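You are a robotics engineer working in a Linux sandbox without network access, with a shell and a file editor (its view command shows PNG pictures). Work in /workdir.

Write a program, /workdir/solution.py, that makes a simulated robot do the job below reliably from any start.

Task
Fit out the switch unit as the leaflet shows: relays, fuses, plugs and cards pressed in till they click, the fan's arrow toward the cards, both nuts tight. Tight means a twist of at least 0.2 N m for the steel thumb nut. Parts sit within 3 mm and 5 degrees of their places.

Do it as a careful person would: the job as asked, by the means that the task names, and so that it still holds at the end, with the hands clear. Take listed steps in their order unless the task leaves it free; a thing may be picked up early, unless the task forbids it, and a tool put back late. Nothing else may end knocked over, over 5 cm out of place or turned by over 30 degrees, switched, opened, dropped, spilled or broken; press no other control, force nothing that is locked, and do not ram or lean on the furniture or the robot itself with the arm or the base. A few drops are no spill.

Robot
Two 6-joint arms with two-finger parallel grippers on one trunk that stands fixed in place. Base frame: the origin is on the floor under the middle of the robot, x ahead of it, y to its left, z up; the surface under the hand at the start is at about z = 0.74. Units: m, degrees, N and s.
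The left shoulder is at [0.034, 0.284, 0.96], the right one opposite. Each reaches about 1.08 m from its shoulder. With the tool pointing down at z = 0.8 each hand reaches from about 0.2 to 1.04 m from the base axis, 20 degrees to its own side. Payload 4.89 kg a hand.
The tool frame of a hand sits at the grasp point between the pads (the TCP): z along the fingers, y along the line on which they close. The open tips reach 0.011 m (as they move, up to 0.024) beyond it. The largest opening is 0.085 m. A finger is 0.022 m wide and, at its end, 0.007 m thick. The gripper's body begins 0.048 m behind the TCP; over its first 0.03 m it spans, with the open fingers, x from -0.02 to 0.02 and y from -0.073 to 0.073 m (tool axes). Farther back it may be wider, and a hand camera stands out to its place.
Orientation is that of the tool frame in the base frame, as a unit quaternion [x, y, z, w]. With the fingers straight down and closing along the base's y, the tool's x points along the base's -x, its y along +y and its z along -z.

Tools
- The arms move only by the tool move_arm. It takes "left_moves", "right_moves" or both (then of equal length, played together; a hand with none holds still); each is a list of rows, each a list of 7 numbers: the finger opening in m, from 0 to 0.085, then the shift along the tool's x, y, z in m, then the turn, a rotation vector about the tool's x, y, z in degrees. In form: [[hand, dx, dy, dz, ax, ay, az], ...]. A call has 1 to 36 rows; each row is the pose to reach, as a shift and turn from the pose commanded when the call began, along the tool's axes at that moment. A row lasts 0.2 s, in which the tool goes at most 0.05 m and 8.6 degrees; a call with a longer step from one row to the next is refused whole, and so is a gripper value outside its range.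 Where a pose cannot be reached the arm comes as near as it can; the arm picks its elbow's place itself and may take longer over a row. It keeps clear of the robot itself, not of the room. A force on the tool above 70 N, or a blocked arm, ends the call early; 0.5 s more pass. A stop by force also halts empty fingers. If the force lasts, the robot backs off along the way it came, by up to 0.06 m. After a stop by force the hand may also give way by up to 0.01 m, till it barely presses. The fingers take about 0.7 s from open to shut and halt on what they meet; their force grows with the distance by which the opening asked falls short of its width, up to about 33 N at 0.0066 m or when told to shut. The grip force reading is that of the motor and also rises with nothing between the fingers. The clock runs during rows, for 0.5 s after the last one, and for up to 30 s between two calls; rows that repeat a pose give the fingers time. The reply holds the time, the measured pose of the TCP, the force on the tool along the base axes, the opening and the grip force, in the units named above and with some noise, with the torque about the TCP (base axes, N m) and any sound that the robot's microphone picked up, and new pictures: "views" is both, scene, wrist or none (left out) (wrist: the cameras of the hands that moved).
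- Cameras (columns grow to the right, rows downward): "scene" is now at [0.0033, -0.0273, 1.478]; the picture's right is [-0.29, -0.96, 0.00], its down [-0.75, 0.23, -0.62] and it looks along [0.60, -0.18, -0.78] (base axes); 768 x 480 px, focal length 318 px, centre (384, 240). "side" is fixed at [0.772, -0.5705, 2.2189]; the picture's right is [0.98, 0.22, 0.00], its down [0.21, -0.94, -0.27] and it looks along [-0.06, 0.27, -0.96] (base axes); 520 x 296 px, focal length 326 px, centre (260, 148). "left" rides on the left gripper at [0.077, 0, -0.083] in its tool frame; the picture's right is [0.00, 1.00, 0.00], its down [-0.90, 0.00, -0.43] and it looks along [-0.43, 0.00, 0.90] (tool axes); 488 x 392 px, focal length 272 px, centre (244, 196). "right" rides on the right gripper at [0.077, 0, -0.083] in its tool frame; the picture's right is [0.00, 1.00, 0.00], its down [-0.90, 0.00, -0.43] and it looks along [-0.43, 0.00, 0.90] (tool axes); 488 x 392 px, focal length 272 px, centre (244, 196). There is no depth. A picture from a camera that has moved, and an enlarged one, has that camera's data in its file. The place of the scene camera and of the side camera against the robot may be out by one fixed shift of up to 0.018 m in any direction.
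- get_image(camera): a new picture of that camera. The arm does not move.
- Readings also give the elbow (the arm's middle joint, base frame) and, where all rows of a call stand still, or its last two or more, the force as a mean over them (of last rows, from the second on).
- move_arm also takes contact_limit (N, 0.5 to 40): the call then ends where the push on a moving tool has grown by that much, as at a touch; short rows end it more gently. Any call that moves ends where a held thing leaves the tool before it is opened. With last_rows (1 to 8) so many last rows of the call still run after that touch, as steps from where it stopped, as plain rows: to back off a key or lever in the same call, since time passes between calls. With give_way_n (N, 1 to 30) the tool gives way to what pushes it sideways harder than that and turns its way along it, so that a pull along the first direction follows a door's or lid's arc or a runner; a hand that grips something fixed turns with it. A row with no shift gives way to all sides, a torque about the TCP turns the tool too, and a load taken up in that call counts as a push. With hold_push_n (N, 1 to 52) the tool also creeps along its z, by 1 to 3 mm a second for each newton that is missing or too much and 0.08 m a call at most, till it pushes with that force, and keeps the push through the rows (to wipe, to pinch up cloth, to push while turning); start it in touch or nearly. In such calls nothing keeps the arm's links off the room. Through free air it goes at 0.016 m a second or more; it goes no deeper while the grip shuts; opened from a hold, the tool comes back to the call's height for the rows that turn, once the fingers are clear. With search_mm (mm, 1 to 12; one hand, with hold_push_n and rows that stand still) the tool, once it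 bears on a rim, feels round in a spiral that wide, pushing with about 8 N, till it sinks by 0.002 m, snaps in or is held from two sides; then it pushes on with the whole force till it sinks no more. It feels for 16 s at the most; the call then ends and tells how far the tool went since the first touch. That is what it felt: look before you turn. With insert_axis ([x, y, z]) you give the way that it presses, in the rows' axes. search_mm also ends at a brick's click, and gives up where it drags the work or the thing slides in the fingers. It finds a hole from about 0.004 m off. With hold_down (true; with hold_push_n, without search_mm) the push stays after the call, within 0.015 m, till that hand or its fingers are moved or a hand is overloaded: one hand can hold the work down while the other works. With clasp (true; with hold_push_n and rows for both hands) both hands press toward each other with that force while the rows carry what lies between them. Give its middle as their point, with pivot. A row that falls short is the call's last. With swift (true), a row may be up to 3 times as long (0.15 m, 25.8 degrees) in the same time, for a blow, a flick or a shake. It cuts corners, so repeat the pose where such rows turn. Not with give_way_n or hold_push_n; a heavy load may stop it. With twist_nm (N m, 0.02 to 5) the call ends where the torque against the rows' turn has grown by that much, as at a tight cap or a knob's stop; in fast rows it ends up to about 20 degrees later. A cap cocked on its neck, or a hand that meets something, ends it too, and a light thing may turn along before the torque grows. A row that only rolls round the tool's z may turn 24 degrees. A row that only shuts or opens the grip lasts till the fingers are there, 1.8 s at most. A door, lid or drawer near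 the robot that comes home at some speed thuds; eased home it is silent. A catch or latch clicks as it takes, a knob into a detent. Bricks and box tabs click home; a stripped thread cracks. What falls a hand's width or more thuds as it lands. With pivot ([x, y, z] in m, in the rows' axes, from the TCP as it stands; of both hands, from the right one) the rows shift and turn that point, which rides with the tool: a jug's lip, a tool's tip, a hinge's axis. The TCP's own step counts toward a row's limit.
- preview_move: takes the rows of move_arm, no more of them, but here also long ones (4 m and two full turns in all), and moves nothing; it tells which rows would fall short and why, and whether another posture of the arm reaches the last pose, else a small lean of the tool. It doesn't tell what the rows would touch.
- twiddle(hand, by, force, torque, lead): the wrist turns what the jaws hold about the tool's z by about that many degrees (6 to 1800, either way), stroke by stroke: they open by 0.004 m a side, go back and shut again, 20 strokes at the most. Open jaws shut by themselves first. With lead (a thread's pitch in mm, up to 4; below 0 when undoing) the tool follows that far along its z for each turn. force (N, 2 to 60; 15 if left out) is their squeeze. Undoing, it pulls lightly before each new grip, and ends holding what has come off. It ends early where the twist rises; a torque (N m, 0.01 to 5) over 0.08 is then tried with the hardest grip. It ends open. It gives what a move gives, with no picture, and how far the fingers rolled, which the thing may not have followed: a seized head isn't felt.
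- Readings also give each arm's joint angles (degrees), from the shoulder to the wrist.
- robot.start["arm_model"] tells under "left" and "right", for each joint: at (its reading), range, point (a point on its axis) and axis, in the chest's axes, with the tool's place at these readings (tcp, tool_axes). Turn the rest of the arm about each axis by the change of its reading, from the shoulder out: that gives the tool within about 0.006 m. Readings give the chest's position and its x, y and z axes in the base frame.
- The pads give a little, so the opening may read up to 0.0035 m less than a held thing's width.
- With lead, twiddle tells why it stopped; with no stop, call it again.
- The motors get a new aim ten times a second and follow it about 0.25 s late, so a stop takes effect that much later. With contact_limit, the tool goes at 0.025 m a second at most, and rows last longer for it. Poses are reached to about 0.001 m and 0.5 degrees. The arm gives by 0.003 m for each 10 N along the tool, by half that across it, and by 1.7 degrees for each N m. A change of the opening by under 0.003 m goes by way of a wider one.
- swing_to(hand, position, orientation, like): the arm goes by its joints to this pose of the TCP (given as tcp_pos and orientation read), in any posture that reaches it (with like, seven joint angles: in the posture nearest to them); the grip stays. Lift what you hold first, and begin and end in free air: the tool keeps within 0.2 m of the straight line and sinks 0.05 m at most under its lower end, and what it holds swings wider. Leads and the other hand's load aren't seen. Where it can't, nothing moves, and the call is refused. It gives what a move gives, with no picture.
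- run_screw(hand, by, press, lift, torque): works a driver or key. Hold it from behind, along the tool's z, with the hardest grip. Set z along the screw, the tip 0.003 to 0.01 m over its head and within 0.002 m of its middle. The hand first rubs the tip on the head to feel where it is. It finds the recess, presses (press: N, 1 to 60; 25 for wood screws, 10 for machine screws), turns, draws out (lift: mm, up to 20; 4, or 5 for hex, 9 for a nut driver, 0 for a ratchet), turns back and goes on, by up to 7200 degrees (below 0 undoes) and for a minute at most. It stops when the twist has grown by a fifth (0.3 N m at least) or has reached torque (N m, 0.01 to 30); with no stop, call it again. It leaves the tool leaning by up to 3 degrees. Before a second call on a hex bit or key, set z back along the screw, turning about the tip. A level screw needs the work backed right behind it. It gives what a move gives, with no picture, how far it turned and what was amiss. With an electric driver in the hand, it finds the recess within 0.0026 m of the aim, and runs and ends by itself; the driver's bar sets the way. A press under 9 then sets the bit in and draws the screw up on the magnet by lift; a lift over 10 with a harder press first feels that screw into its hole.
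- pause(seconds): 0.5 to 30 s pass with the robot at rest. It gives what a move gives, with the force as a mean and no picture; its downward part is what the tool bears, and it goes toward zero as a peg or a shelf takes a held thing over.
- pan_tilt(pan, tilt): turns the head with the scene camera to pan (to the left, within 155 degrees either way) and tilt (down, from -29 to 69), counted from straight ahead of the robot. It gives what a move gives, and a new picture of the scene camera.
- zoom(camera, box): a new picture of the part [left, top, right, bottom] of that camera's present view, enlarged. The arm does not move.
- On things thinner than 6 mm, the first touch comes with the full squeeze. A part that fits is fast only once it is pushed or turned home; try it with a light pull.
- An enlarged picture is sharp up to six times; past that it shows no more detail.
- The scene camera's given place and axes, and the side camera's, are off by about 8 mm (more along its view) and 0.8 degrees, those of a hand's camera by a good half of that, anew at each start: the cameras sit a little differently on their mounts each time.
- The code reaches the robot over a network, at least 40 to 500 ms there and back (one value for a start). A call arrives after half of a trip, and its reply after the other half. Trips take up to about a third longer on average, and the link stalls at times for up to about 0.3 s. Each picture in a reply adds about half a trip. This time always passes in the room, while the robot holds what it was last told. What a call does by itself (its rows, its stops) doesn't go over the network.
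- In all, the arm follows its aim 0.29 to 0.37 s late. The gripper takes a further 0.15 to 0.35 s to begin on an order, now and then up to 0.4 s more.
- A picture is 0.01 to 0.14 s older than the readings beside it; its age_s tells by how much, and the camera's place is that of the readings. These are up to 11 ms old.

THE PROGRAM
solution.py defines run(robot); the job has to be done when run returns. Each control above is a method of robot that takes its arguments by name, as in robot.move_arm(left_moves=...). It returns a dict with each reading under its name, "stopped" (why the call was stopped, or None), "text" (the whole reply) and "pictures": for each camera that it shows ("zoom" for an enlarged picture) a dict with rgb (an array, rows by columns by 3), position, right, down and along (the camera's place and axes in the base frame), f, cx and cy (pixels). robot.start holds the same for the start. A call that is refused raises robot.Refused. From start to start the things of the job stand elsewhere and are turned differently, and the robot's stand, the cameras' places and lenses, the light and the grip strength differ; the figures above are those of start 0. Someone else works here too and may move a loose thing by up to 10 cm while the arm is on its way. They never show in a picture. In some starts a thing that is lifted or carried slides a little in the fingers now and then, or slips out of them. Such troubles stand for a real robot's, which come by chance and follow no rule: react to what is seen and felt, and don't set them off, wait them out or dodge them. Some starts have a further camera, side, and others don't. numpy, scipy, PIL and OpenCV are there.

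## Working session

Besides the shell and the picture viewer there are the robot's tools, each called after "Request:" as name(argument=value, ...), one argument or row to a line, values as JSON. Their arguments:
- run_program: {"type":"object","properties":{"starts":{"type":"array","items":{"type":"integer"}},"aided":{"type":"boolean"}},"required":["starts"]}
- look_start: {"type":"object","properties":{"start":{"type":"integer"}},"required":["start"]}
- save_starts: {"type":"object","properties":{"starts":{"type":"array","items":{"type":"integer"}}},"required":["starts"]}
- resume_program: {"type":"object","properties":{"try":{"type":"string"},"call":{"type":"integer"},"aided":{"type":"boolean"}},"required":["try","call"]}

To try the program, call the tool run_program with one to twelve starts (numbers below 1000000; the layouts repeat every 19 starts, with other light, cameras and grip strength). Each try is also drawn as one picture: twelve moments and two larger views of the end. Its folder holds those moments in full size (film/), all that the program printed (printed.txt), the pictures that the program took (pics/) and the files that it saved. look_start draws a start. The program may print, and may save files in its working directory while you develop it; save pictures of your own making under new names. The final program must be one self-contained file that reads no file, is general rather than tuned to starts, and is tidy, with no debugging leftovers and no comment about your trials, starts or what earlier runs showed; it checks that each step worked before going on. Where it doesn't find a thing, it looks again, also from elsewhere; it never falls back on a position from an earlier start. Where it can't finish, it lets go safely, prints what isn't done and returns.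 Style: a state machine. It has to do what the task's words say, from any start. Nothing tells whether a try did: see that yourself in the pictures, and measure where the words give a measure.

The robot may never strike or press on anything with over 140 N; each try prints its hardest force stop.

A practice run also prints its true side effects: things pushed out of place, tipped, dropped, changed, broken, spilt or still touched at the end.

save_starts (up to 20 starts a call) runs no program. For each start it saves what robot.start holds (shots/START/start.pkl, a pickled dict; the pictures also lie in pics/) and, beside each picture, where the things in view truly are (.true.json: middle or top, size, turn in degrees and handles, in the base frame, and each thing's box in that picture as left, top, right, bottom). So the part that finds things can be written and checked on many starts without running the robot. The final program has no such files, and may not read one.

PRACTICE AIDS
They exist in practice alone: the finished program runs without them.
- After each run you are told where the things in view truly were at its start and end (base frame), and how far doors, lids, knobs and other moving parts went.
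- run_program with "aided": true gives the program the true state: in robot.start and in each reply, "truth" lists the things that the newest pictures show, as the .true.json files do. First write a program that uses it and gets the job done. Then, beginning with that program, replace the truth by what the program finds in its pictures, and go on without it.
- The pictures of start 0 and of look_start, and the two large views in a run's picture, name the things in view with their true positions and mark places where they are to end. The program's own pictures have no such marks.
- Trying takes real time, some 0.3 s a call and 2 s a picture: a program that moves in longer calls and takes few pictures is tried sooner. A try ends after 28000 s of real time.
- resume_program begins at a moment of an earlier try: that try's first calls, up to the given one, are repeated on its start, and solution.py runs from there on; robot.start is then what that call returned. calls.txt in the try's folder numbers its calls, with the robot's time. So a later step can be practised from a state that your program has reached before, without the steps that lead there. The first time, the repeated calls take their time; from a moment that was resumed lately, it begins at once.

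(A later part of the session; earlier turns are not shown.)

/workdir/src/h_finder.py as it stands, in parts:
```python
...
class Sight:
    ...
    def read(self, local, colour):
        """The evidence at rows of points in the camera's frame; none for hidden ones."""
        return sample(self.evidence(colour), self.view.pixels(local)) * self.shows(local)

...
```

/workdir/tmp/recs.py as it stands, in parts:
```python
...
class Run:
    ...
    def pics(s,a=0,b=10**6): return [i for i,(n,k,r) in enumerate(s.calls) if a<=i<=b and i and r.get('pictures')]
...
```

```bash
cd /workdir; cat tmp/w5.py; sed -n '/^\[396\]/,/^\[416\]/p' runs/016_start5/log.txt | cut -c1-150; sed -n '/^\[451\]/,/^\[530\]/p' runs/016_start5/log.txt | cut -c1-150 | grep -v "found\|shown"; sed -n '/^\[29[0-9]\]/,/^\[32[0-9]\]/p' runs/016_start32/log.txt | cut -c1-150| grep -v "found\|shown" | head -12; python3 - <<'EOF'
exec(open('/workdir/tmp/recs.py').read())
for r,a,b in (('016_start5',394,416),('016_start5',449,525),('016_start32',295,318)): print(r,Run(r).pics(a,b))
EOF
```

```text
exec(open('/workdir/tmp/recs.py').read())
def inhand(R,n):
    st=[e[2] for e in R.logs if e[1]=='measure' and e[2]['n']==n][0]
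    v=R.view(n); W=R.world(0,st); k=W.pieces[st['piece']].kind
    im=draw(v,k.shape,v.tool@st['held'],W.things()); cv2.putText(im,str(n),(4,16),0,0.6,(0,0,255),2); return im
if __name__=='__main__':
  ims=[]
  for a in sys.argv[1:]:
    run,ns=a.split(':'); R=Run(run)
    for n in map(int,ns.split(',')):
        try: ims.append(inhand(R,n))
        except IndexError: ims.append(R.show(n))
  sheet(ims,3)
[396]   seen yellow fuse p0.84 q0.62 off 0 at [-301.7 -183.4  4.2] E[ 0.0 -0.0 0.6] tilt 88/88 yaw 135/-45
[396]   plan yellow fuse 6.8 left lean 43 w 29+16 skew 0 
[398]   hover q0.67 p0.95 d[ 0.3 -0.4 -0.0]
[402]   gripped w 0.1 F[-0.1, -1.0, -0.5] held-plan [0.6 0.0 1.2]
[402] SETBACK the fingers have missed the yellow fuse
[402] RECOVER fuse F3 yellow fuse t=746.3 cpu=84 mem=352
[407]   shown card rack 0 0.0
[407]   shown yellow fuse 2 -0.98
[407]   shown blue fuse 0 0.0
[407]   shown long plug 0 0.0
[407]   shown medium plug 0 0.0
[407]   shown red card 0 0.0
[407]   shown white card 0 0.0
[407]   shown yellow card 0 0.0
[407]   shown purple card 0 0.0
[407]   shown fan 0 0.0
[407]   shown bar 0 0.0
[407]   shown nut 0 0.0
[407]   shown nut 0 0.0
[407] INSPECT fuse F3 yellow fuse t=751.7 cpu=84 mem=352
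[411]   seen yellow fuse p0.66 q0.56 off 0 at [-251.4 -124.5  4.2] E[-0.0 0.1 0.6] tilt 88/88 yaw 107/-72
[411]   plan yellow fuse 9.5 left lean 2 w 29+16 skew 0 REGRIP
[413]   hover q0.63 p0.93 d[ 0.1 -0.1 -0.0]
[417]   gripped w 28.7 F[0.0, 0.0, 0.4] held-plan [ 0.1 0.0 -0.5]
[419]   measure q0.62 [-0.1 -0.3 0.0][ 0.1 0.6 -0.1] now E[-0.4 -0.5 -0.3] tilt 88/89 yaw 100/-101
[423] INSPECT fuse F3 yellow fuse t=782.0 cpu=87 mem=352
[427]   seen yellow fuse p0.84 q0.34 off 0 at [ 26.4 -227.6  4.2] E[-0.2 0.0 0.6] tilt 88/88 yaw 31/-149
[427]   plan yellow fuse 6.5 left lean 43 w 29+16 skew 0 
[429]   hover q0.63 p0.85 d[-0.1 0.2 0.0]
[433]   gripped w 28.8 F[-0.3, 0.3, -0.3] held-plan [-0.9 0.0 -0.3]
[435]   measure q0.59 [-0.5 -0.1 0.1][-0.1 -2.2 0.1] now E[-0.5 0.1 -0.3] tilt 90/89 yaw -153/-157
[437]   measure q0.64 [-0.1 -0.0 0.0][-0.0 0.0 0.1] now E[-0.3 0.3 -1.0] tilt 0/2 yaw -90/90
[441]   lined up [ 0.1 -0.3 17.9][-0.0 -0.0 0.2] F[-0.5, 0.6, 0.5] w 28.8 t=815.5
[442]   lowered [0.7 0.3 4.5][0.1 0.1 0.2] F[0.4, -0.2, -2.6] w 28.8 t=817.8
[443]   ! move_arm heard: snap
[443]   searched [-3.7 0.3 -0.6][-0.1 8.4 0.4] F[-0.5, 0.0, 1.1] w 28.8 t=824.4
[444]   pressed [-3.4 0.3 -1.4][0.1 9.4 0.4] F[-2.8, 1.6, 22.2] w 28.8 t=827.0
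[447]   standing n1 [ 0.3 -1.2 0.5] a0.7 q0.74 E[-0.3 -0.0 0.7] tilt 0/0 yaw -90/90
[447] INSPECT fuse F4 blue fuse t=831.0 cpu=89 mem=352
[451]   seen blue fuse p0.86 q0.61 off 0 at [-195.8  64.0  4.2] E[0.4 0.4 0.6] tilt 88/88 yaw 51/51
[451]   plan blue fuse 12.7 left lean 17 w 29+23 skew 30 REGRIP
[453]   hover q0.61 p0.97 d[ 0.0 0.3 -0.0]
[457]   gripped w 0.1 F[-5.2, 3.4, 11.0] held-plan [-0.3 0.0 -0.1]
[457] SETBACK the fingers have missed the blue fuse
[457] RECOVER fuse F4 blue fuse t=850.3 cpu=92 mem=352
[458]   ! move_arm stopped in row 3 (left hand): the held thing left the tool; the commanded pose is now the measured one
[468]   shown card rack 0 0.0
[468]   shown long plug 0 0.0
[468]   shown red card 0 0.0
[468]   shown white card 0 0.0
[468]   shown yellow card 0 0.0
[468]   shown purple card 0 0.0
[468]   shown fan 0 0.0
[468]   shown bar 0 0.0
[468]   shown nut 0 0.0
[468]   shown nut 0 0.0
[468] INSPECT fuse F4 blue fuse t=863.7 cpu=93 mem=352
[472]   seen blue fuse p0.85 q0.63 off 0 at [-194.6  66.9  4.2] E[-0.7 0.2 0.6] tilt 88/88 yaw 51/51
[472]   plan blue fuse 13.1 left lean 2 w 29+23 skew 30 REGRIP
[474]   hover q0.48 p0.04 d[ 0.1 -0.3 -0.0]
[478]   gripped w 0.3 F[-3.1, 0.3, 5.6] held-plan [0.6 0.0 0.6]
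[478] SETBACK the fingers have missed the blue fuse
[478] RECOVER fuse F4 blue fuse t=882.2 cpu=96 mem=352
[489]   shown card rack 0 0.0
[489]   shown long plug 0 0.0
[489]   shown medium plug 0 0.0
[489]   shown red card 0 0.0
[489]   shown white card 0 0.0
[489]   shown yellow card 0 0.0
[489]   shown purple card 0 0.0
[489]   shown fan 0 0.0
[489]   shown bar 0 0.0
[489]   shown nut 0 0.0
[489]   shown nut 0 0.0
[489] INSPECT fuse F4 blue fuse t=894.1 cpu=97 mem=352
[493]   seen blue fuse p0.86 q0.63 off 0 at [-194.7  67.3  4.2] E[-0.3 0.3 0.6] tilt 88/88 yaw 51/51
[493]   plan blue fuse 14.3 left lean 17 w 29+23 skew 30 REGRIP
[495]   hover q0.60 p0.96 d[ 0.1 0.0 -0.0]
[499]   gripped w 0.4 F[-2.7, 2.4, 10.2] held-plan [0.1 0.0 0.3]
[499] SETBACK the fingers have missed the blue fuse
[499] RECOVER fuse F4 blue fuse t=913.6 cpu=100 mem=352
[500]   ! move_arm stopped in row 3 (left hand): the held thing left the tool; the commanded pose is now the measured one
[510]   shown card rack 0 0.0
[510]   shown long plug 0 0.0
[510]   shown red card 0 0.0
[510]   shown white card 0 0.0
[510]   shown yellow card 0 0.0
[510]   shown purple card 0 0.0
[510]   shown fan 0 0.0
[510]   shown bar 0 0.0
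[510]   shown nut 0 0.0
[510]   shown nut 0 0.0
[510] INSPECT fuse F4 blue fuse t=926.9 cpu=101 mem=352
[514]   seen blue fuse p0.83 q0.66 off 0 at [-194.6  72.4  4.2] E[-0.3 0.3 0.6] tilt 88/88 yaw 53/53
[514]   plan blue fuse 14.3 left lean 2 w 29+21 skew 15 REGRIP
[516]   hover q0.63 p0.86 d[ 0.1 -0.2 0.0]
[520]   gripped w 32.8 F[-0.5, 0.1, -0.2] held-plan [-0.1 0.0 -0.9]
[522]   measure q0.19 [-0.8 -0.1 -0.1][-0.0 0.4 0.0] now E[-1.0 0.8 -0.7] tilt 88/88 yaw 74/44
[526] INSPECT fuse F4 blue fuse t=962.1 cpu=105 mem=352
[530]   seen blue fuse p0.87 q0.61 off 0 at [ 38.6 -219.5  4.2] E[-0.1 0.2 0.6] tilt 88/88 yaw -104/-104
[530]   plan blue fuse 5.6 right lean 58 w 29+16 skew 0 
[533]   hover q0.68 p0.95 d[-0.6 1.2 0.0]
[537]   gripped w 28.7 F[-0.3, -0.2, 0.1] held-plan [ 0.2 -0.0 -1.1]
[539]   measure q0.60 [-0.4 0.3 -0.5][-0.0 -0.4 -0.0] now E[-0.0 0.1 -1.3] tilt 87/88 yaw -104/-110
[541]   measure q0.57 [ 0.2 0.0 -0.2][ 0.1 0.3 -0.1] now E[-0.4 0.3 -1.1] tilt 0/1 yaw -90/-90
[545]   lined up [-0.5 0.1 17.9][ 0.0 0.1 -0.0] F[0.8, 0.6, -0.3] w 28.7 t=1000.5
[546]   lowered [ 0.2 -0.1 5.1][0.1 0.2 0.1] F[1.4, 1.0, -2.5] w 28.7 t=1002.7
[547]   ! move_arm heard: snap
[547]   searched [-0.1 0.4 0.3][0.3 2.2 0.3] F[-0.2, -0.6, 1.1] w 28.7 t=1005.9
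[548]   pressed [-0.1 0.6 0.3][0.3 3.1 0.4] F[-6.4, -1.9, 22.5] w 28.7 t=1008.7
[551]   standing n1 [ 0.4 -0.5 0.1] a0.6 q0.68 E[-0.4 -0.0 0.7] tilt 0/0 yaw -90/-90
[551] INSPECT plug X1 long plug t=1012.5 cpu=108 mem=352
[556]   seen long plug p0.83 q0.56 off 0 at [-447.9 176.8  11.3] E[-0.4 -0.5 1.1] tilt 0/0 yaw 84/-97
[556]   plan long plug 0.8 left lean 0 w 46+16 skew 0 
[558]   hover q0.45 p0.85 d[ 0.3 -0.0 -0.0]
[562]   gripped w 45.7 F[-0.2, 0.2, 0.8] held-plan [0.7 0.0 0.4]
[564]   measure q0.38 [-0.1 -0.0 0.1][ 0.0 -1.5 -0.0] now E[ 0.2 0.3 -1.0] tilt 1/1 yaw 84/-96
[566]   measure q0.38 [ 0.1 -0.0 0.1][-0.1 1.7 0.1] now E[ 0.4 -0.4 -1.0] tilt 2/2 yaw -90/90
[570]   lined up [ 0.4 0.4 14.0][ 0.3 0.0 -0.1] F[0.4, -0.8, -0.1] w 45.7 t=1053.5
[571]   lowered [-0.1 0.2 5.7][ 0.4 0.1 -0.1] F[2.4, -0.5, -2.7] w 45.7 t=1055.5
[572]   searched [-0.0 0.4 2.9][-1.2 -2.1 -0.2] F[1.3, -0.6, -1.8] w 45.7 t=1064.3
[573]   lowered [-0.0 0.5 2.9][-1.2 -2.1 -0.2] F[-0.4, 0.6, 1.3] w 45.7 t=1065.8
[574]   ! move_arm heard: snap
[574]   searched [-0.1 0.5 1.2][-2.1 -4.4 0.0] F[-1.2, 0.8, 1.6] w 45.7 t=1075.7
[575]   lowered [-0.1 0.5 1.2][-2.1 -4.4 0.0] F[-0.5, 0.5, 0.6] w 45.7 t=1077.2
[576]   searched [0.1 0.5 0.8][-1.0 -4.7 0.4] F[-1.3, -0.5, 0.8] w 45.7 t=1084.1
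[577]   pressed [0.1 0.5 0.4][-0.9 -4.8 0.4] F[-5.6, 0.8, 22.7] w 45.7 t=1087.1
[580]   standing n1 [ 0.3 0.1 -2.7] a1.6 q0.35 E[-0.5 -1.2 -0.2] tilt 0/4 yaw -90/90
[582]   standing n2 [ 0.6 1.3 -0.0] a3.3 q0.48 E[-0.5 -1.2 -0.2] tilt 0/4 yaw -90/90
[582] INSPECT plug X2 short plug t=1093.4 cpu=111 mem=352
[586]   seen short plug p0.67 q0.55 off 0 at [-221.8 -168.6  11.3] E[-0.3 0.1 1.1] tilt 0/0 yaw -174/-174
[586]   plan short plug 0.7 left lean 0 w 23+16 skew 0 
[588]   hover q0.52 p0.72 d[-0.3 -0.4 -0.0]
[591]   gripped w 22.9 F[-0.8, -0.3, 0.0] held-plan [ 1.8 -0.0 -0.3]
[593]   measure q0.27 [-0.5 -0.1 0.0][-0.1 -1.5 -0.0] now E[0.2 0.4 0.1] tilt 2/0 yaw -174/-174
[595]   measure q0.28 [ 0.2 -0.0 0.0][-0.1 1.7 0.0] now E[ 0.6 -0.0 -0.1] tilt 2/1 yaw 90/90
[599]   lined up [ 0.5 -0.3 13.1][ 0.3 -0.1 -0.4] F[-0.7, 0.2, 0.2] w 22.9 t=1125.3
[600]   lowered [ 0.1 -0.2 4.9][ 0.2 -0.2 -0.4] F[2.2, 0.1, -2.0] w 22.9 t=1127.3
[601]   ! move_arm heard: snap
[601]   searched [ 0.3 -0.8 0.2][2.2 0.0 0.1] F[-0.4, 0.1, 1.4] w 22.9 t=1136.1
[602]   pressed [ 0.3 -0.8 0.3][ 2.2 -0.1 0.1] F[-5.7, 4.2, 20.3] w 22.9 t=1138.9
[605]   standing n1 [ 0.4 -0.1 -0.5] a3.3 q0.35 E[-1.5 -0.2 -0.2] tilt 0/1 yaw 90/90
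[605] INSPECT plug X3 medium plug t=1142.9 cpu=115 mem=352
[609]   seen medium plug p0.71 q0.48 off 0 at [-378.7 203.2  11.3] E[-0.2 0.3 1.1] tilt 0/0 yaw 170/-10
[609]   plan medium plug 0.8 left lean 0 w 30+16 skew 0 
[611]   hover q0.44 p0.59 d[-0.0 -0.1 -0.0]
[615]   gripped w 30.4 F[-0.2, -0.3, 0.0] held-plan [-0.1 0.0 0.6]
[617]   measure q0.35 [-0.1 -0.1 0.1][ 0.0 -2.1 -0.0] now E[ 0.4 0.3 -0.1] tilt 2/0 yaw 170/-10
[619]   measure q0.37 [ 1.1 -0.1 0.4][-0.0 -0.2 0.0] now E[ 1.3 -0.6 -2.6] tilt 1/2 yaw 90/-90
[623]   lined up [ 0.4 0.5 13.7][ 0.3 0.0 -0.0] F[-1.1, 1.1, -0.2] w 30.4 t=1176.7
[624]   lowered [ 0.6 -0.2 8.6][ 0.2 0.0 -0.1] F[1.9, 0.5, -1.2] w 30.4 t=1178.5
[625]   ! move_arm heard: snap
[625]   searched [ 0.8 -0.6 2.7][ 0.3 -0.1 -0.0] F[-0.4, 0.8, 1.5] w 30.4 t=1186.8
[626]   lowered [ 0.8 -0.6 2.7][ 0.3 -0.1 -0.0] F[0.8, -0.2, 0.1] w 30.4 t=1188.3
[627]   searched [ 0.8 -0.8 2.7][-0.2 1.0 0.3] F[-0.2, 0.8, 0.0] w 30.4 t=1195.2
[628]   pressed [ 0.8 -0.9 2.7][-0.2 1.0 0.3] F[0.1, 0.4, 0.8] w 30.4 t=1198.4
[631]   standing n1 [ 0.5 0.0 -0.3] a0.6 q0.42 E[-0.6 -0.2 0.8] tilt 0/1 yaw 90/-90
[631] INSPECT card in slot 1 red card t=1201.9 cpu=118 mem=352
[635]   seen red card p0.86 q0.35 off 0 at [313.2 45.9 81.3] E[-0.4 -0.5 1.2] tilt 0/1 yaw -84/-84
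[635]   plan red card 1.7 right lean 15 w 42+16 skew 0 
[638]   hover q0.44 p0.86 d[ 0.1 -0.4 -0.0]
[642]   gripped w 42.1 F[0.8, -0.1, 0.5] held-plan [ 0.4 0.0 -0.1]
[644]   measure q0.54 [-0.2 0.3 0.5][-0.0 -0.9 -0.0] now E[ 0.3 0.0 -0.3] tilt 1/1 yaw -85/-84
[646]   measure q0.60 [-0.1 0.1 0.3][ 0.1 -0.1 0.1] now E[ 0.7 0.5 -0.2] tilt 0/0 yaw -91/-90
[650]   lined up [-0.8 0.3 60.9][0.4 0.2 0.1] F[0.7, -0.6, 0.4] w 42.1 t=1242.0
[652]   pecked [-0.2 -0.0 -2.7][-0.1 0.0 0.0] F[-0.4, 0.1, 0.2] w 42.1 t=1248.4
[653]   pecked [ 0.1 -0.3 -7.7][-0.3 0.2 0.1] F[-0.5, 0.8, 0.5] w 42.1 t=1252.2
[654]   lowered [-0.3 -0.1 6.3][-0.3 0.2 0.1] F[-1.0, -0.3, -2.2] w 42.1 t=1256.4
[655]   lowered [-0.3 -0.1 6.0][-0.2 0.1 0.1] F[-0.2, 0.4, -0.9] w 42.1 t=1257.9
[656]   ! move_arm heard: snap
[656]   pressed [-0.2 0.2 -0.1][-0.0 0.1 0.0] F[-6.7, -3.1, 15.9] w 42.1 t=1261.7
[659]   standing n1 [-0.1 0.2 -0.9] a0.9 q0.59 E[ 0.2 -0.1 -0.2] tilt 0/0 yaw -90/-90
[659] INSPECT card in slot 2 white card t=1266.1 cpu=120 mem=352
[663]   seen white card p0.85 q0.70 off 1 at [349.3 49.7 80.2] E[0.3 0.7 0.0] tilt 1/1 yaw -85/-84
[663]   plan white card 1.1 right lean 1 w 42+16 skew 0 
[665]   hover q0.60 p0.98 d[-0.2 -0.6 -0.0]
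[669]   gripped w 41.7 F[-0.3, -0.5, 0.3] held-plan [-0.6 0.0 -0.7]
[671]   measure q0.59 [-0.2 0.3 -0.4][-0.1 -0.3 -0.0] now E[-0.8 0.6 0.8] tilt 1/1 yaw -85/-85
[673]   measure q0.65 [-0.1 0.1 -0.2][ 0.0 -0.3 0.0] now E[-0.1 0.0 0.1] tilt 0/0 yaw -90/-90
[677]   lined up [-0.3 -0.3 61.2][-0.0 -0.1 0.0] F[0.1, 0.9, -0.6] w 41.7 t=1297.4
[679]   pecked [-0.3 0.7 -2.3][0.4 0.5 0.0] F[0.1, -0.2, 1.6] w 41.7 t=1304.0
[680]   pecked [-0.5 0.4 -8.4][0.1 0.4 0.0] F[-2.1, 0.3, -1.4] w 41.7 t=1308.0
[681]   lowered [-0.6 0.3 5.6][ 0.0 0.5 -0.0] F[-3.1, 1.2, -1.6] w 41.7 t=1312.3
[682]   lowered [-0.6 0.2 5.1][ 0.0 0.5 -0.0] F[-0.1, 0.6, 0.0] w 41.7 t=1313.7
[683]   ! move_arm heard: snap
[683]   pressed [-0.7 0.0 -0.3][-0.0 0.6 -0.1] F[-6.3, -0.3, 14.6] w 41.7 t=1317.3
[686]   standing n1 [ 0.1 -0.0 -0.6] a0.3 q0.57 E[ 0.1 -0.1 0.8] tilt 0/0 yaw -90/-90
[686] INSPECT card in slot 3 yellow card t=1321.3 cpu=122 mem=352
[690]   seen yellow card p0.89 q0.52 off 0 at [238.9 38.6 81.3] E?
[690]   plan yellow card 0.8 right lean 0 w 42+16 skew 0 
[692]   hover q0.42 p0.98 d[-0.1 -1.0 -0.0]
[695]   gripped w 42.0 F[-0.2, -0.9, 2.2] held-plan [-0.0 0.0 0.6]
[697]   measure q0.56 [-0.1 0.5 0.6][-0.0 -1.1 0.0] now E?
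[699]   measure q0.65 [-0.1 0.1 0.3][0.1 0.1 0.0] now E?
[703]   lined up [ 0.1 0.3 61.1][-0.1 -0.2 -0.3] F[-0.4, -0.5, -0.8] w 42.0 t=1350.2
[705]   pecked [ 0.3 1.0 -1.7][ 0.4 -0.1 0.1] F[0.2, 0.5, 0.0] w 42.0 t=1355.3
[706]   pecked [-0.2 0.3 -7.9][0.2 0.3 0.1] F[-0.9, 2.1, -0.5] w 42.0 t=1359.5
[707]   lowered [-0.4 0.4 5.2][0.3 0.2 0.1] F[-1.3, 0.9, -0.6] w 42.0 t=1363.7
[708]   lowered [-0.4 0.5 5.2][0.3 0.2 0.1] F[-1.3, 0.5, 0.1] w 42.0 t=1365.2
[709]   ! move_arm heard: snap
[709]   pressed [-0.4 0.5 -0.2][0.3 0.2 0.1] F[-6.0, -0.5, 17.0] w 42.0 t=1368.8
[712]   standing n1 [ 0.0 0.1 -0.8] a0.5 q0.59 E?
[712] INSPECT card in slot 4 purple card t=1372.8 cpu=124 mem=352
[716]   seen purple card p0.69 q0.58 off 1 at [276.0 42.3 80.8] E?
[716]   plan purple card 0.8 right lean 1 w 42+16 skew 0 
[718]   hover q0.49 p0.85 d[-0.2 -0.2 -0.0]
[722]   gripped w 42.1 F[-0.5, -0.3, -0.2] held-plan [-0.3 0.0 -0.3]
[724]   measure q0.50 [-0.4 -0.4 -0.2][ 0.6 -0.2 -0.2] now E?
[726]   measure q0.63 [-0.1 -0.0 0.0][ 0.3 -0.1 -0.1] now E?
[730]   lined up [ 1.1 -0.9 61.0][-0.2 -0.4 -0.2] F[-0.4, -0.6, -0.4] w 42.1 t=1403.1
[732]   pecked [-0.7 0.1 -7.7][0.0 0.2 0.3] F[-2.0, 0.6, 1.0] w 42.1 t=1411.0
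[733]   lowered [-0.7 0.4 4.7][0.3 0.2 0.3] F[0.8, 0.4, -1.7] w 42.1 t=1415.4
[734]   lowered [-0.7 0.4 4.5][0.3 0.2 0.3] F[-0.9, 0.0, 1.3] w 42.1 t=1416.9
[735]   ! move_arm heard: snap
[735]   pressed [-0.8 0.1 -0.4][-0.1 0.2 0.3] F[-2.6, -0.2, 16.8] w 42.1 t=1420.5
[738]   standing n1 [-0.1 0.3 -1.0] a0.4 q0.56 E?
[738] INSPECT filter filter t=1424.5 cpu=126 mem=352
[742]   seen filter p0.50 q0.65 off 0 at [384.6 61.4 33.7] E[-0.5 0.3 0.5] tilt 0/0 yaw -85/-84
[742]   plan filter 0.9 right lean 0 w 8+16 skew 0 
[744]   hover q0.73 p-0.19 d[ 0.2 -0.1 0.0]
[747]   gripped w 8.1 F[0.5, 1.1, 0.3] held-plan [ 0.1 0.0 -0.1]
[749]   measure q0.67 [-0.3 0.2 -0.3][-0.1 -0.6 0.1] now E[ 0.4 -0.3 -0.8] tilt 0/0 yaw -84/-84
[751]   measure q0.62 [ 0.1 -0.0 -0.1][-0.0 -0.1 -0.1] now E[ 0.2 0.5 -0.9] tilt 0/0 yaw -90/-90
[755]   lined up [-0.1 -0.8 36.6][ 0.1 -0.3 0.3] F[-0.3, 1.0, -0.6] w 8.1 t=1453.1
[756]   lowered [-0.3 -0.3 30.0][ 0.1 -0.1 0.2] F[-0.6, -0.6, 0.4] w 8.1 t=1455.0
[757]   searched [-0.7 -0.2 0.3][ 0.3 -0.7 -0.0] F[0.0, -0.9, -0.4] w 8.1 t=1464.0
[758]   pressed [-0.8 0.0 0.3][ 0.3 -0.6 -0.0] F[-1.0, -0.2, 1.0] w 8.1 t=1466.0
[761]   standing n1 [ 0.0 0.4 -0.0] a0.5 q0.72 E[-0.3 -0.4 0.7] tilt 0/0 yaw -90/-90
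[761] INSPECT fan fan t=1469.4 cpu=128 mem=352
[765]   seen fan p0.93 q0.50 off 0 at [ 346.9 -120.8  30.0] E[0.3 0.3 0.8] tilt 0/0 yaw -19/-18
[765]   plan fan 0.6 right lean 0 w 25+16 skew 0 
[767]   hover q0.53 p0.98 d[-0.6 0.0 -0.0]
[771]   gripped w 25.3 F[-0.4, 0.0, 0.1] held-plan [-0.6 0.0 -0.3]
[773]   measure q0.52 [-0.7 0.2 0.2][-0.2 0.3 0.1] now E[-0.8 0.5 -0.3] tilt 0/0 yaw -19/-18
[775]   measure q0.49 [-0.3 0.1 0.2][-0.1 -0.1 0.1] now E[-0.9 0.5 0.0] tilt 0/0 yaw -90/-90
[778]   lined up [ 0.0 -0.1 36.7][-0.1 0.1 -0.3] F[-0.3, 0.2, -1.2] w 24.8 t=1497.9
[779]   lowered [-0.2 0.4 0.1][-0.1 0.0 -0.1] F[0.5, 1.7, 0.7] w 24.8 t=1501.6
[780]   pressed [-0.2 0.4 0.1][-0.1 0.0 -0.1] F[-0.1, 0.3, 1.0] w 24.8 t=1503.8
[783]   standing n1 [ 0.1 0.1 -0.7] a0.5 q0.50 E[-0.2 -0.4 0.7] tilt 0/0 yaw -90/-90
[783] INSPECT bar bar t=1507.4 cpu=130 mem=352
[787]   seen bar p0.96 q0.80 off 0 at [339.2 -60.7  5.0] E[ 0.4 -0.1 0.8] tilt 0/0 yaw 99/-81
[787]   plan bar 5.6 right lean 15 w 18+16 skew 0 
[789]   hover q0.72 p0.99 d[-0.1 1.7 -0.0]
[793]   gripped w 18.0 F[-0.5, -0.3, 0.2] held-plan [-0.8 0.0 0.6]
[795]   measure q0.73 [-0.1 0.4 0.1][-0.1 0.1 -0.5] now E[-0.2 0.7 -0.6] tilt 0/0 yaw 99/-81
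[797]   measure q0.72 [0.0 0.0 0.0][ 0.0 -0.1 0.1] now E[-0.3 -0.2 -0.0] tilt 0/0 yaw -90/90
[801]   lined up [ 0.2 0.3 23.8][-0.1 0.3 0.1] F[-1.3, 0.0, -1.1] w 18.0 t=1542.2
[802]   lowered [ 0.4 -0.4 17.8][-0.1 0.3 0.2] F[-0.3, 0.9, 0.2] w 18.0 t=1544.0
[803]   searched [ 0.4 -0.7 0.6][0.2 0.3 0.2] F[-0.3, 1.1, 1.1] w 18.0 t=1548.0
[804]   pressed [ 0.4 -0.7 0.6][0.2 0.3 0.2] F[0.0, 0.5, 0.6] w 18.0 t=1550.2
[807]   standing n1 [-0.6 -0.1 0.6] a0.4 q0.73 E[0.1 0.8 0.7] tilt 0/0 yaw -90/90
[807] INSPECT left nut nut t=1554.1 cpu=133 mem=445
[811]   seen nut p0.59 q0.58 off 1 at [197.6 -59.1  9.4] 
[811]   plan nut 1.2 left lean 1 w 26+16 skew 20 
[814]   hover q0.55 p0.69 d[ 0.1 -0.1 0.0]
[818]   gripped w 26.0 F[0.3, -0.5, -0.7] held-plan [ 0.1 0.0 -0.1]
[820]   measure q0.58 [-0.3 0.1 0.0][ 0.1 -0.0 -0.0] now 
[823]   measure q0.59 [ 0.1 -0.1 -0.1][ 0.0 -0.9 -0.0] now 
[827]   lined up [ 0.2 0.6 12.9][ 0.1  0.1 153.9] F[0.4, 0.4, -1.0] w 26.0 t=1597.1
[828]   lowered [0.4 0.6 7.8][ 0.1  0.1 153.9] F[0.8, -0.1, 0.4] w 26.0 t=1599.1
[830]   spun [-0.4 0.1 6.0][-0.5 -2.2 -6.1] F[-1.5, -3.4, -0.5] w 26.0 t=1604.0
[831]   spun [-2.0 -0.1 5.5][ -0.8  -1.4 -166.2] F[-6.4, -2.7, 2.8] w 26.0 t=1607.0
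[833]   pulled [ 0.0 0.0 -0.0][-0.0 -0.0 -0.2] F[-2.9, -3.3, 1.5] w 26.0 t=1610.3
[835]   twiddled [-161.2  70.2 119.3] 890.0 t=1677.9
[836]   twiddled [-161.4  71.2 117.5] 900.0 t=1743.4
[837]   ! twiddle the twist at the wrist rose to the torque asked for
[837]   twiddled [-161.6  70.8 117.2] 442.0 t=1826.1
[839]   standing n1 [-1.0 -0.2 -0.0] a2.4 q0.60 
[839] INSPECT right nut nut t=1827.9 cpu=136 mem=445
[843]   seen nut p0.58 q0.43 off 0 at [ 245.3 -123.3  10.6] 
[843]   plan nut 0.7 left lean 0 w 26+16 skew 160 
[845]   hover q0.61 p0.81 d[ 0.3 0.9 -0.0]
[849]   gripped w 26.4 F[-1.1, 0.6, -0.8] held-plan [0.1 0.0 0.3]
[851]   measure q0.64 [-0.2 -0.1 0.2][-0.0 0.4 0.0] now 
[853]   measure SLID (same q0.46) q0.47 [-0.7 0.0 5.2][-0.0 0.1 -0.0] now 
[857]   lined up [-0.6 0.5 13.0][ 0.4  0.1 169.9] F[0.3, 0.2, -0.8] w 26.1 t=1862.3
[858]   lowered [0.9 0.3 7.4][ 0.4 -0.1 169.9] F[0.6, -0.4, 0.4] w 26.1 t=1864.4
[860]   spun [-0.9 -0.3 5.8][-0.1 0.7 9.8] F[-3.2, -0.3, 1.4] w 26.1 t=1869.5
[861]   spun [-1.4 -0.3 5.2][ -0.6  0.3 -150.0] F[-7.1, 2.6, 2.8] w 26.1 t=1872.4
[863]   pulled [ 0.1 -0.1 0.0][-0.1 -0.1 -0.0] F[-3.5, 0.7, 1.1] w 26.1 t=1876.0
[865]   twiddled [ 14.7 71.1 123.7] 890.0 t=1942.4
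[866]   twiddled [ 14.6 71.0 122.3] 900.0 t=2007.4
[867]   ! twiddle the grip shut on nothing
[867]   twiddled [ 14.9 70.2 125.5] 113.0 t=2045.6
[869]   standing n1 [-0.3 0.2 -1.7] a0.5 q0.64 
[869] REVIEW right nut nut t=2047.3 cpu=139 mem=445
[887]   shown long plug 4 -0.76
[888]   standing n1 [ 0.5 1.1 -0.1] a3.7 q0.54 E[-0.5 -1.2 -0.2] tilt 0/4 yaw -90/90
[888]   shown short plug 4 0.26
[888]   shown medium plug 4 0.19
[888] FINISH right nut nut t=2069.8 cpu=141 mem=445
[889] END t=2077.3 cpu=141 mem=445
[451]   seen blue fuse p0.86 q0.61 off 0 at [-195.8  64.0  4.2] E[0.4 0.4 0.6] tilt 88/88 yaw 51/51
[451]   plan blue fuse 12.7 left lean 17 w 29+23 skew 30 REGRIP
[453]   hover q0.61 p0.97 d[ 0.0 0.3 -0.0]
[457]   gripped w 0.1 F[-5.2, 3.4, 11.0] held-plan [-0.3 0.0 -0.1]
[457] SETBACK the fingers have missed the blue fuse
[457] RECOVER fuse F4 blue fuse t=850.3 cpu=92 mem=352
[458]   ! move_arm stopped in row 3 (left hand): the held thing left the tool; the commanded pose is now the measured one
[468] INSPECT fuse F4 blue fuse t=863.7 cpu=93 mem=352
[472]   seen blue fuse p0.85 q0.63 off 0 at [-194.6  66.9  4.2] E[-0.7 0.2 0.6] tilt 88/88 yaw 51/51
[472]   plan blue fuse 13.1 left lean 2 w 29+23 skew 30 REGRIP
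[474]   hover q0.48 p0.04 d[ 0.1 -0.3 -0.0]
[478]   gripped w 0.3 F[-3.1, 0.3, 5.6] held-plan [0.6 0.0 0.6]
[478] SETBACK the fingers have missed the blue fuse
[478] RECOVER fuse F4 blue fuse t=882.2 cpu=96 mem=352
[489] INSPECT fuse F4 blue fuse t=894.1 cpu=97 mem=352
[493]   seen blue fuse p0.86 q0.63 off 0 at [-194.7  67.3  4.2] E[-0.3 0.3 0.6] tilt 88/88 yaw 51/51
[493]   plan blue fuse 14.3 left lean 17 w 29+23 skew 30 REGRIP
[495]   hover q0.60 p0.96 d[ 0.1 0.0 -0.0]
[499]   gripped w 0.4 F[-2.7, 2.4, 10.2] held-plan [0.1 0.0 0.3]
[499] SETBACK the fingers have missed the blue fuse
[499] RECOVER fuse F4 blue fuse t=913.6 cpu=100 mem=352
[500]   ! move_arm stopped in row 3 (left hand): the held thing left the tool; the commanded pose is now the measured one
[510] INSPECT fuse F4 blue fuse t=926.9 cpu=101 mem=352
[514]   seen blue fuse p0.83 q0.66 off 0 at [-194.6  72.4  4.2] E[-0.3 0.3 0.6] tilt 88/88 yaw 53/53
[514]   plan blue fuse 14.3 left lean 2 w 29+21 skew 15 REGRIP
[516]   hover q0.63 p0.86 d[ 0.1 -0.2 0.0]
[520]   gripped w 32.8 F[-0.5, 0.1, -0.2] held-plan [-0.1 0.0 -0.9]
[522]   measure q0.19 [-0.8 -0.1 -0.1][-0.0 0.4 0.0] now E[-1.0 0.8 -0.7] tilt 88/88 yaw 74/44
[526] INSPECT fuse F4 blue fuse t=962.1 cpu=105 mem=352
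[530]   seen blue fuse p0.87 q0.61 off 0 at [ 38.6 -219.5  4.2] E[-0.1 0.2 0.6] tilt 88/88 yaw -104/-104
[290]   pressed [-1.0 0.0 -0.3][ 0.6 3.1 -0.2] F[-5.1, 0.9, 22.2] w 28.6 t=543.9
[293]   standing n1 [-0.7 0.0 0.8] a2.2 q0.76 E[-0.0 -0.1 -0.5] tilt 0/0 yaw -90/-90
[293] INSPECT fuse F4 blue fuse t=547.3 cpu=72 mem=319
[297]   seen blue fuse p0.84 q0.61 off 0 at [ -89.0 -177.1  4.2] E[ 0.5 -0.0 -0.7] tilt 88/88 yaw 150/-30
[297]   plan blue fuse 8.6 left lean 2 w 29+16 skew 0 REGRIP
[300]   hover q0.72 p0.95 d[-0.2 0.6 0.0]
[304]   gripped w 0.2 F[-0.4, 0.6, 0.2] held-plan [-0.7 0.0 1.0]
[304] SETBACK the fingers have missed the blue fuse
[304] RECOVER fuse F4 blue fuse t=570.3 cpu=74 mem=319
[309] INSPECT fuse F4 blue fuse t=575.1 cpu=75 mem=319
[313]   seen blue fuse p0.83 q0.60 off 0 at [-145.1 -189.9  4.2] E[ 0.6 0.1 -0.7] tilt 88/88 yaw 150/-30
[313]   plan blue fuse 8.7 left lean 2 w 29+16 skew 0 REGRIP
016_start5 [394, 396, 398, 405, 407, 409, 411, 413]
016_start5 [449, 451, 453, 460, 462, 464, 466, 468, 470, 472, 474, 481, 483, 485, 487, 489, 491, 493, 495, 502, 504, 506, 508, 510, 512, 514, 516, 522]
016_start32 [295, 297, 300, 307, 309, 311, 313, 315]
```

```bash
cd /workdir && ls && wc -l src/* && cat build.sh && ls | grep -v tmp | head -50; ls tries 2>/dev/null | tail -20
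```

```text
__pycache__
build.sh
dev
pics
runs
shots
solution.py
src
start0
tmp
   246 src/a_geometry.py
   144 src/b_models.py
   268 src/c_vision.py
   213 src/d_arm.py
    69 src/e_world.py
   101 src/f_pilot.py
    86 src/g_calibration.py
   389 src/h_finder.py
   103 src/i_scout.py
   231 src/j_planner.py
   188 src/k_hands.py
   201 src/l_job.py
  2239 total
#!/bin/bash
# dev: with logging; final: log lines stripped
cd /workdir
if [ "$1" = final ]; then cat src/[a-z]_*.py | grep -v '^\s*log(' > solution.py; else cat src/[a-z]_*.py dev/log.py > solution.py; fi
python3 -m pyflakes solution.py 2>/dev/null; python3 -m py_compile solution.py && wc -l solution.py
__pycache__
build.sh
dev
pics
runs
shots
solution.py
src
start0
```

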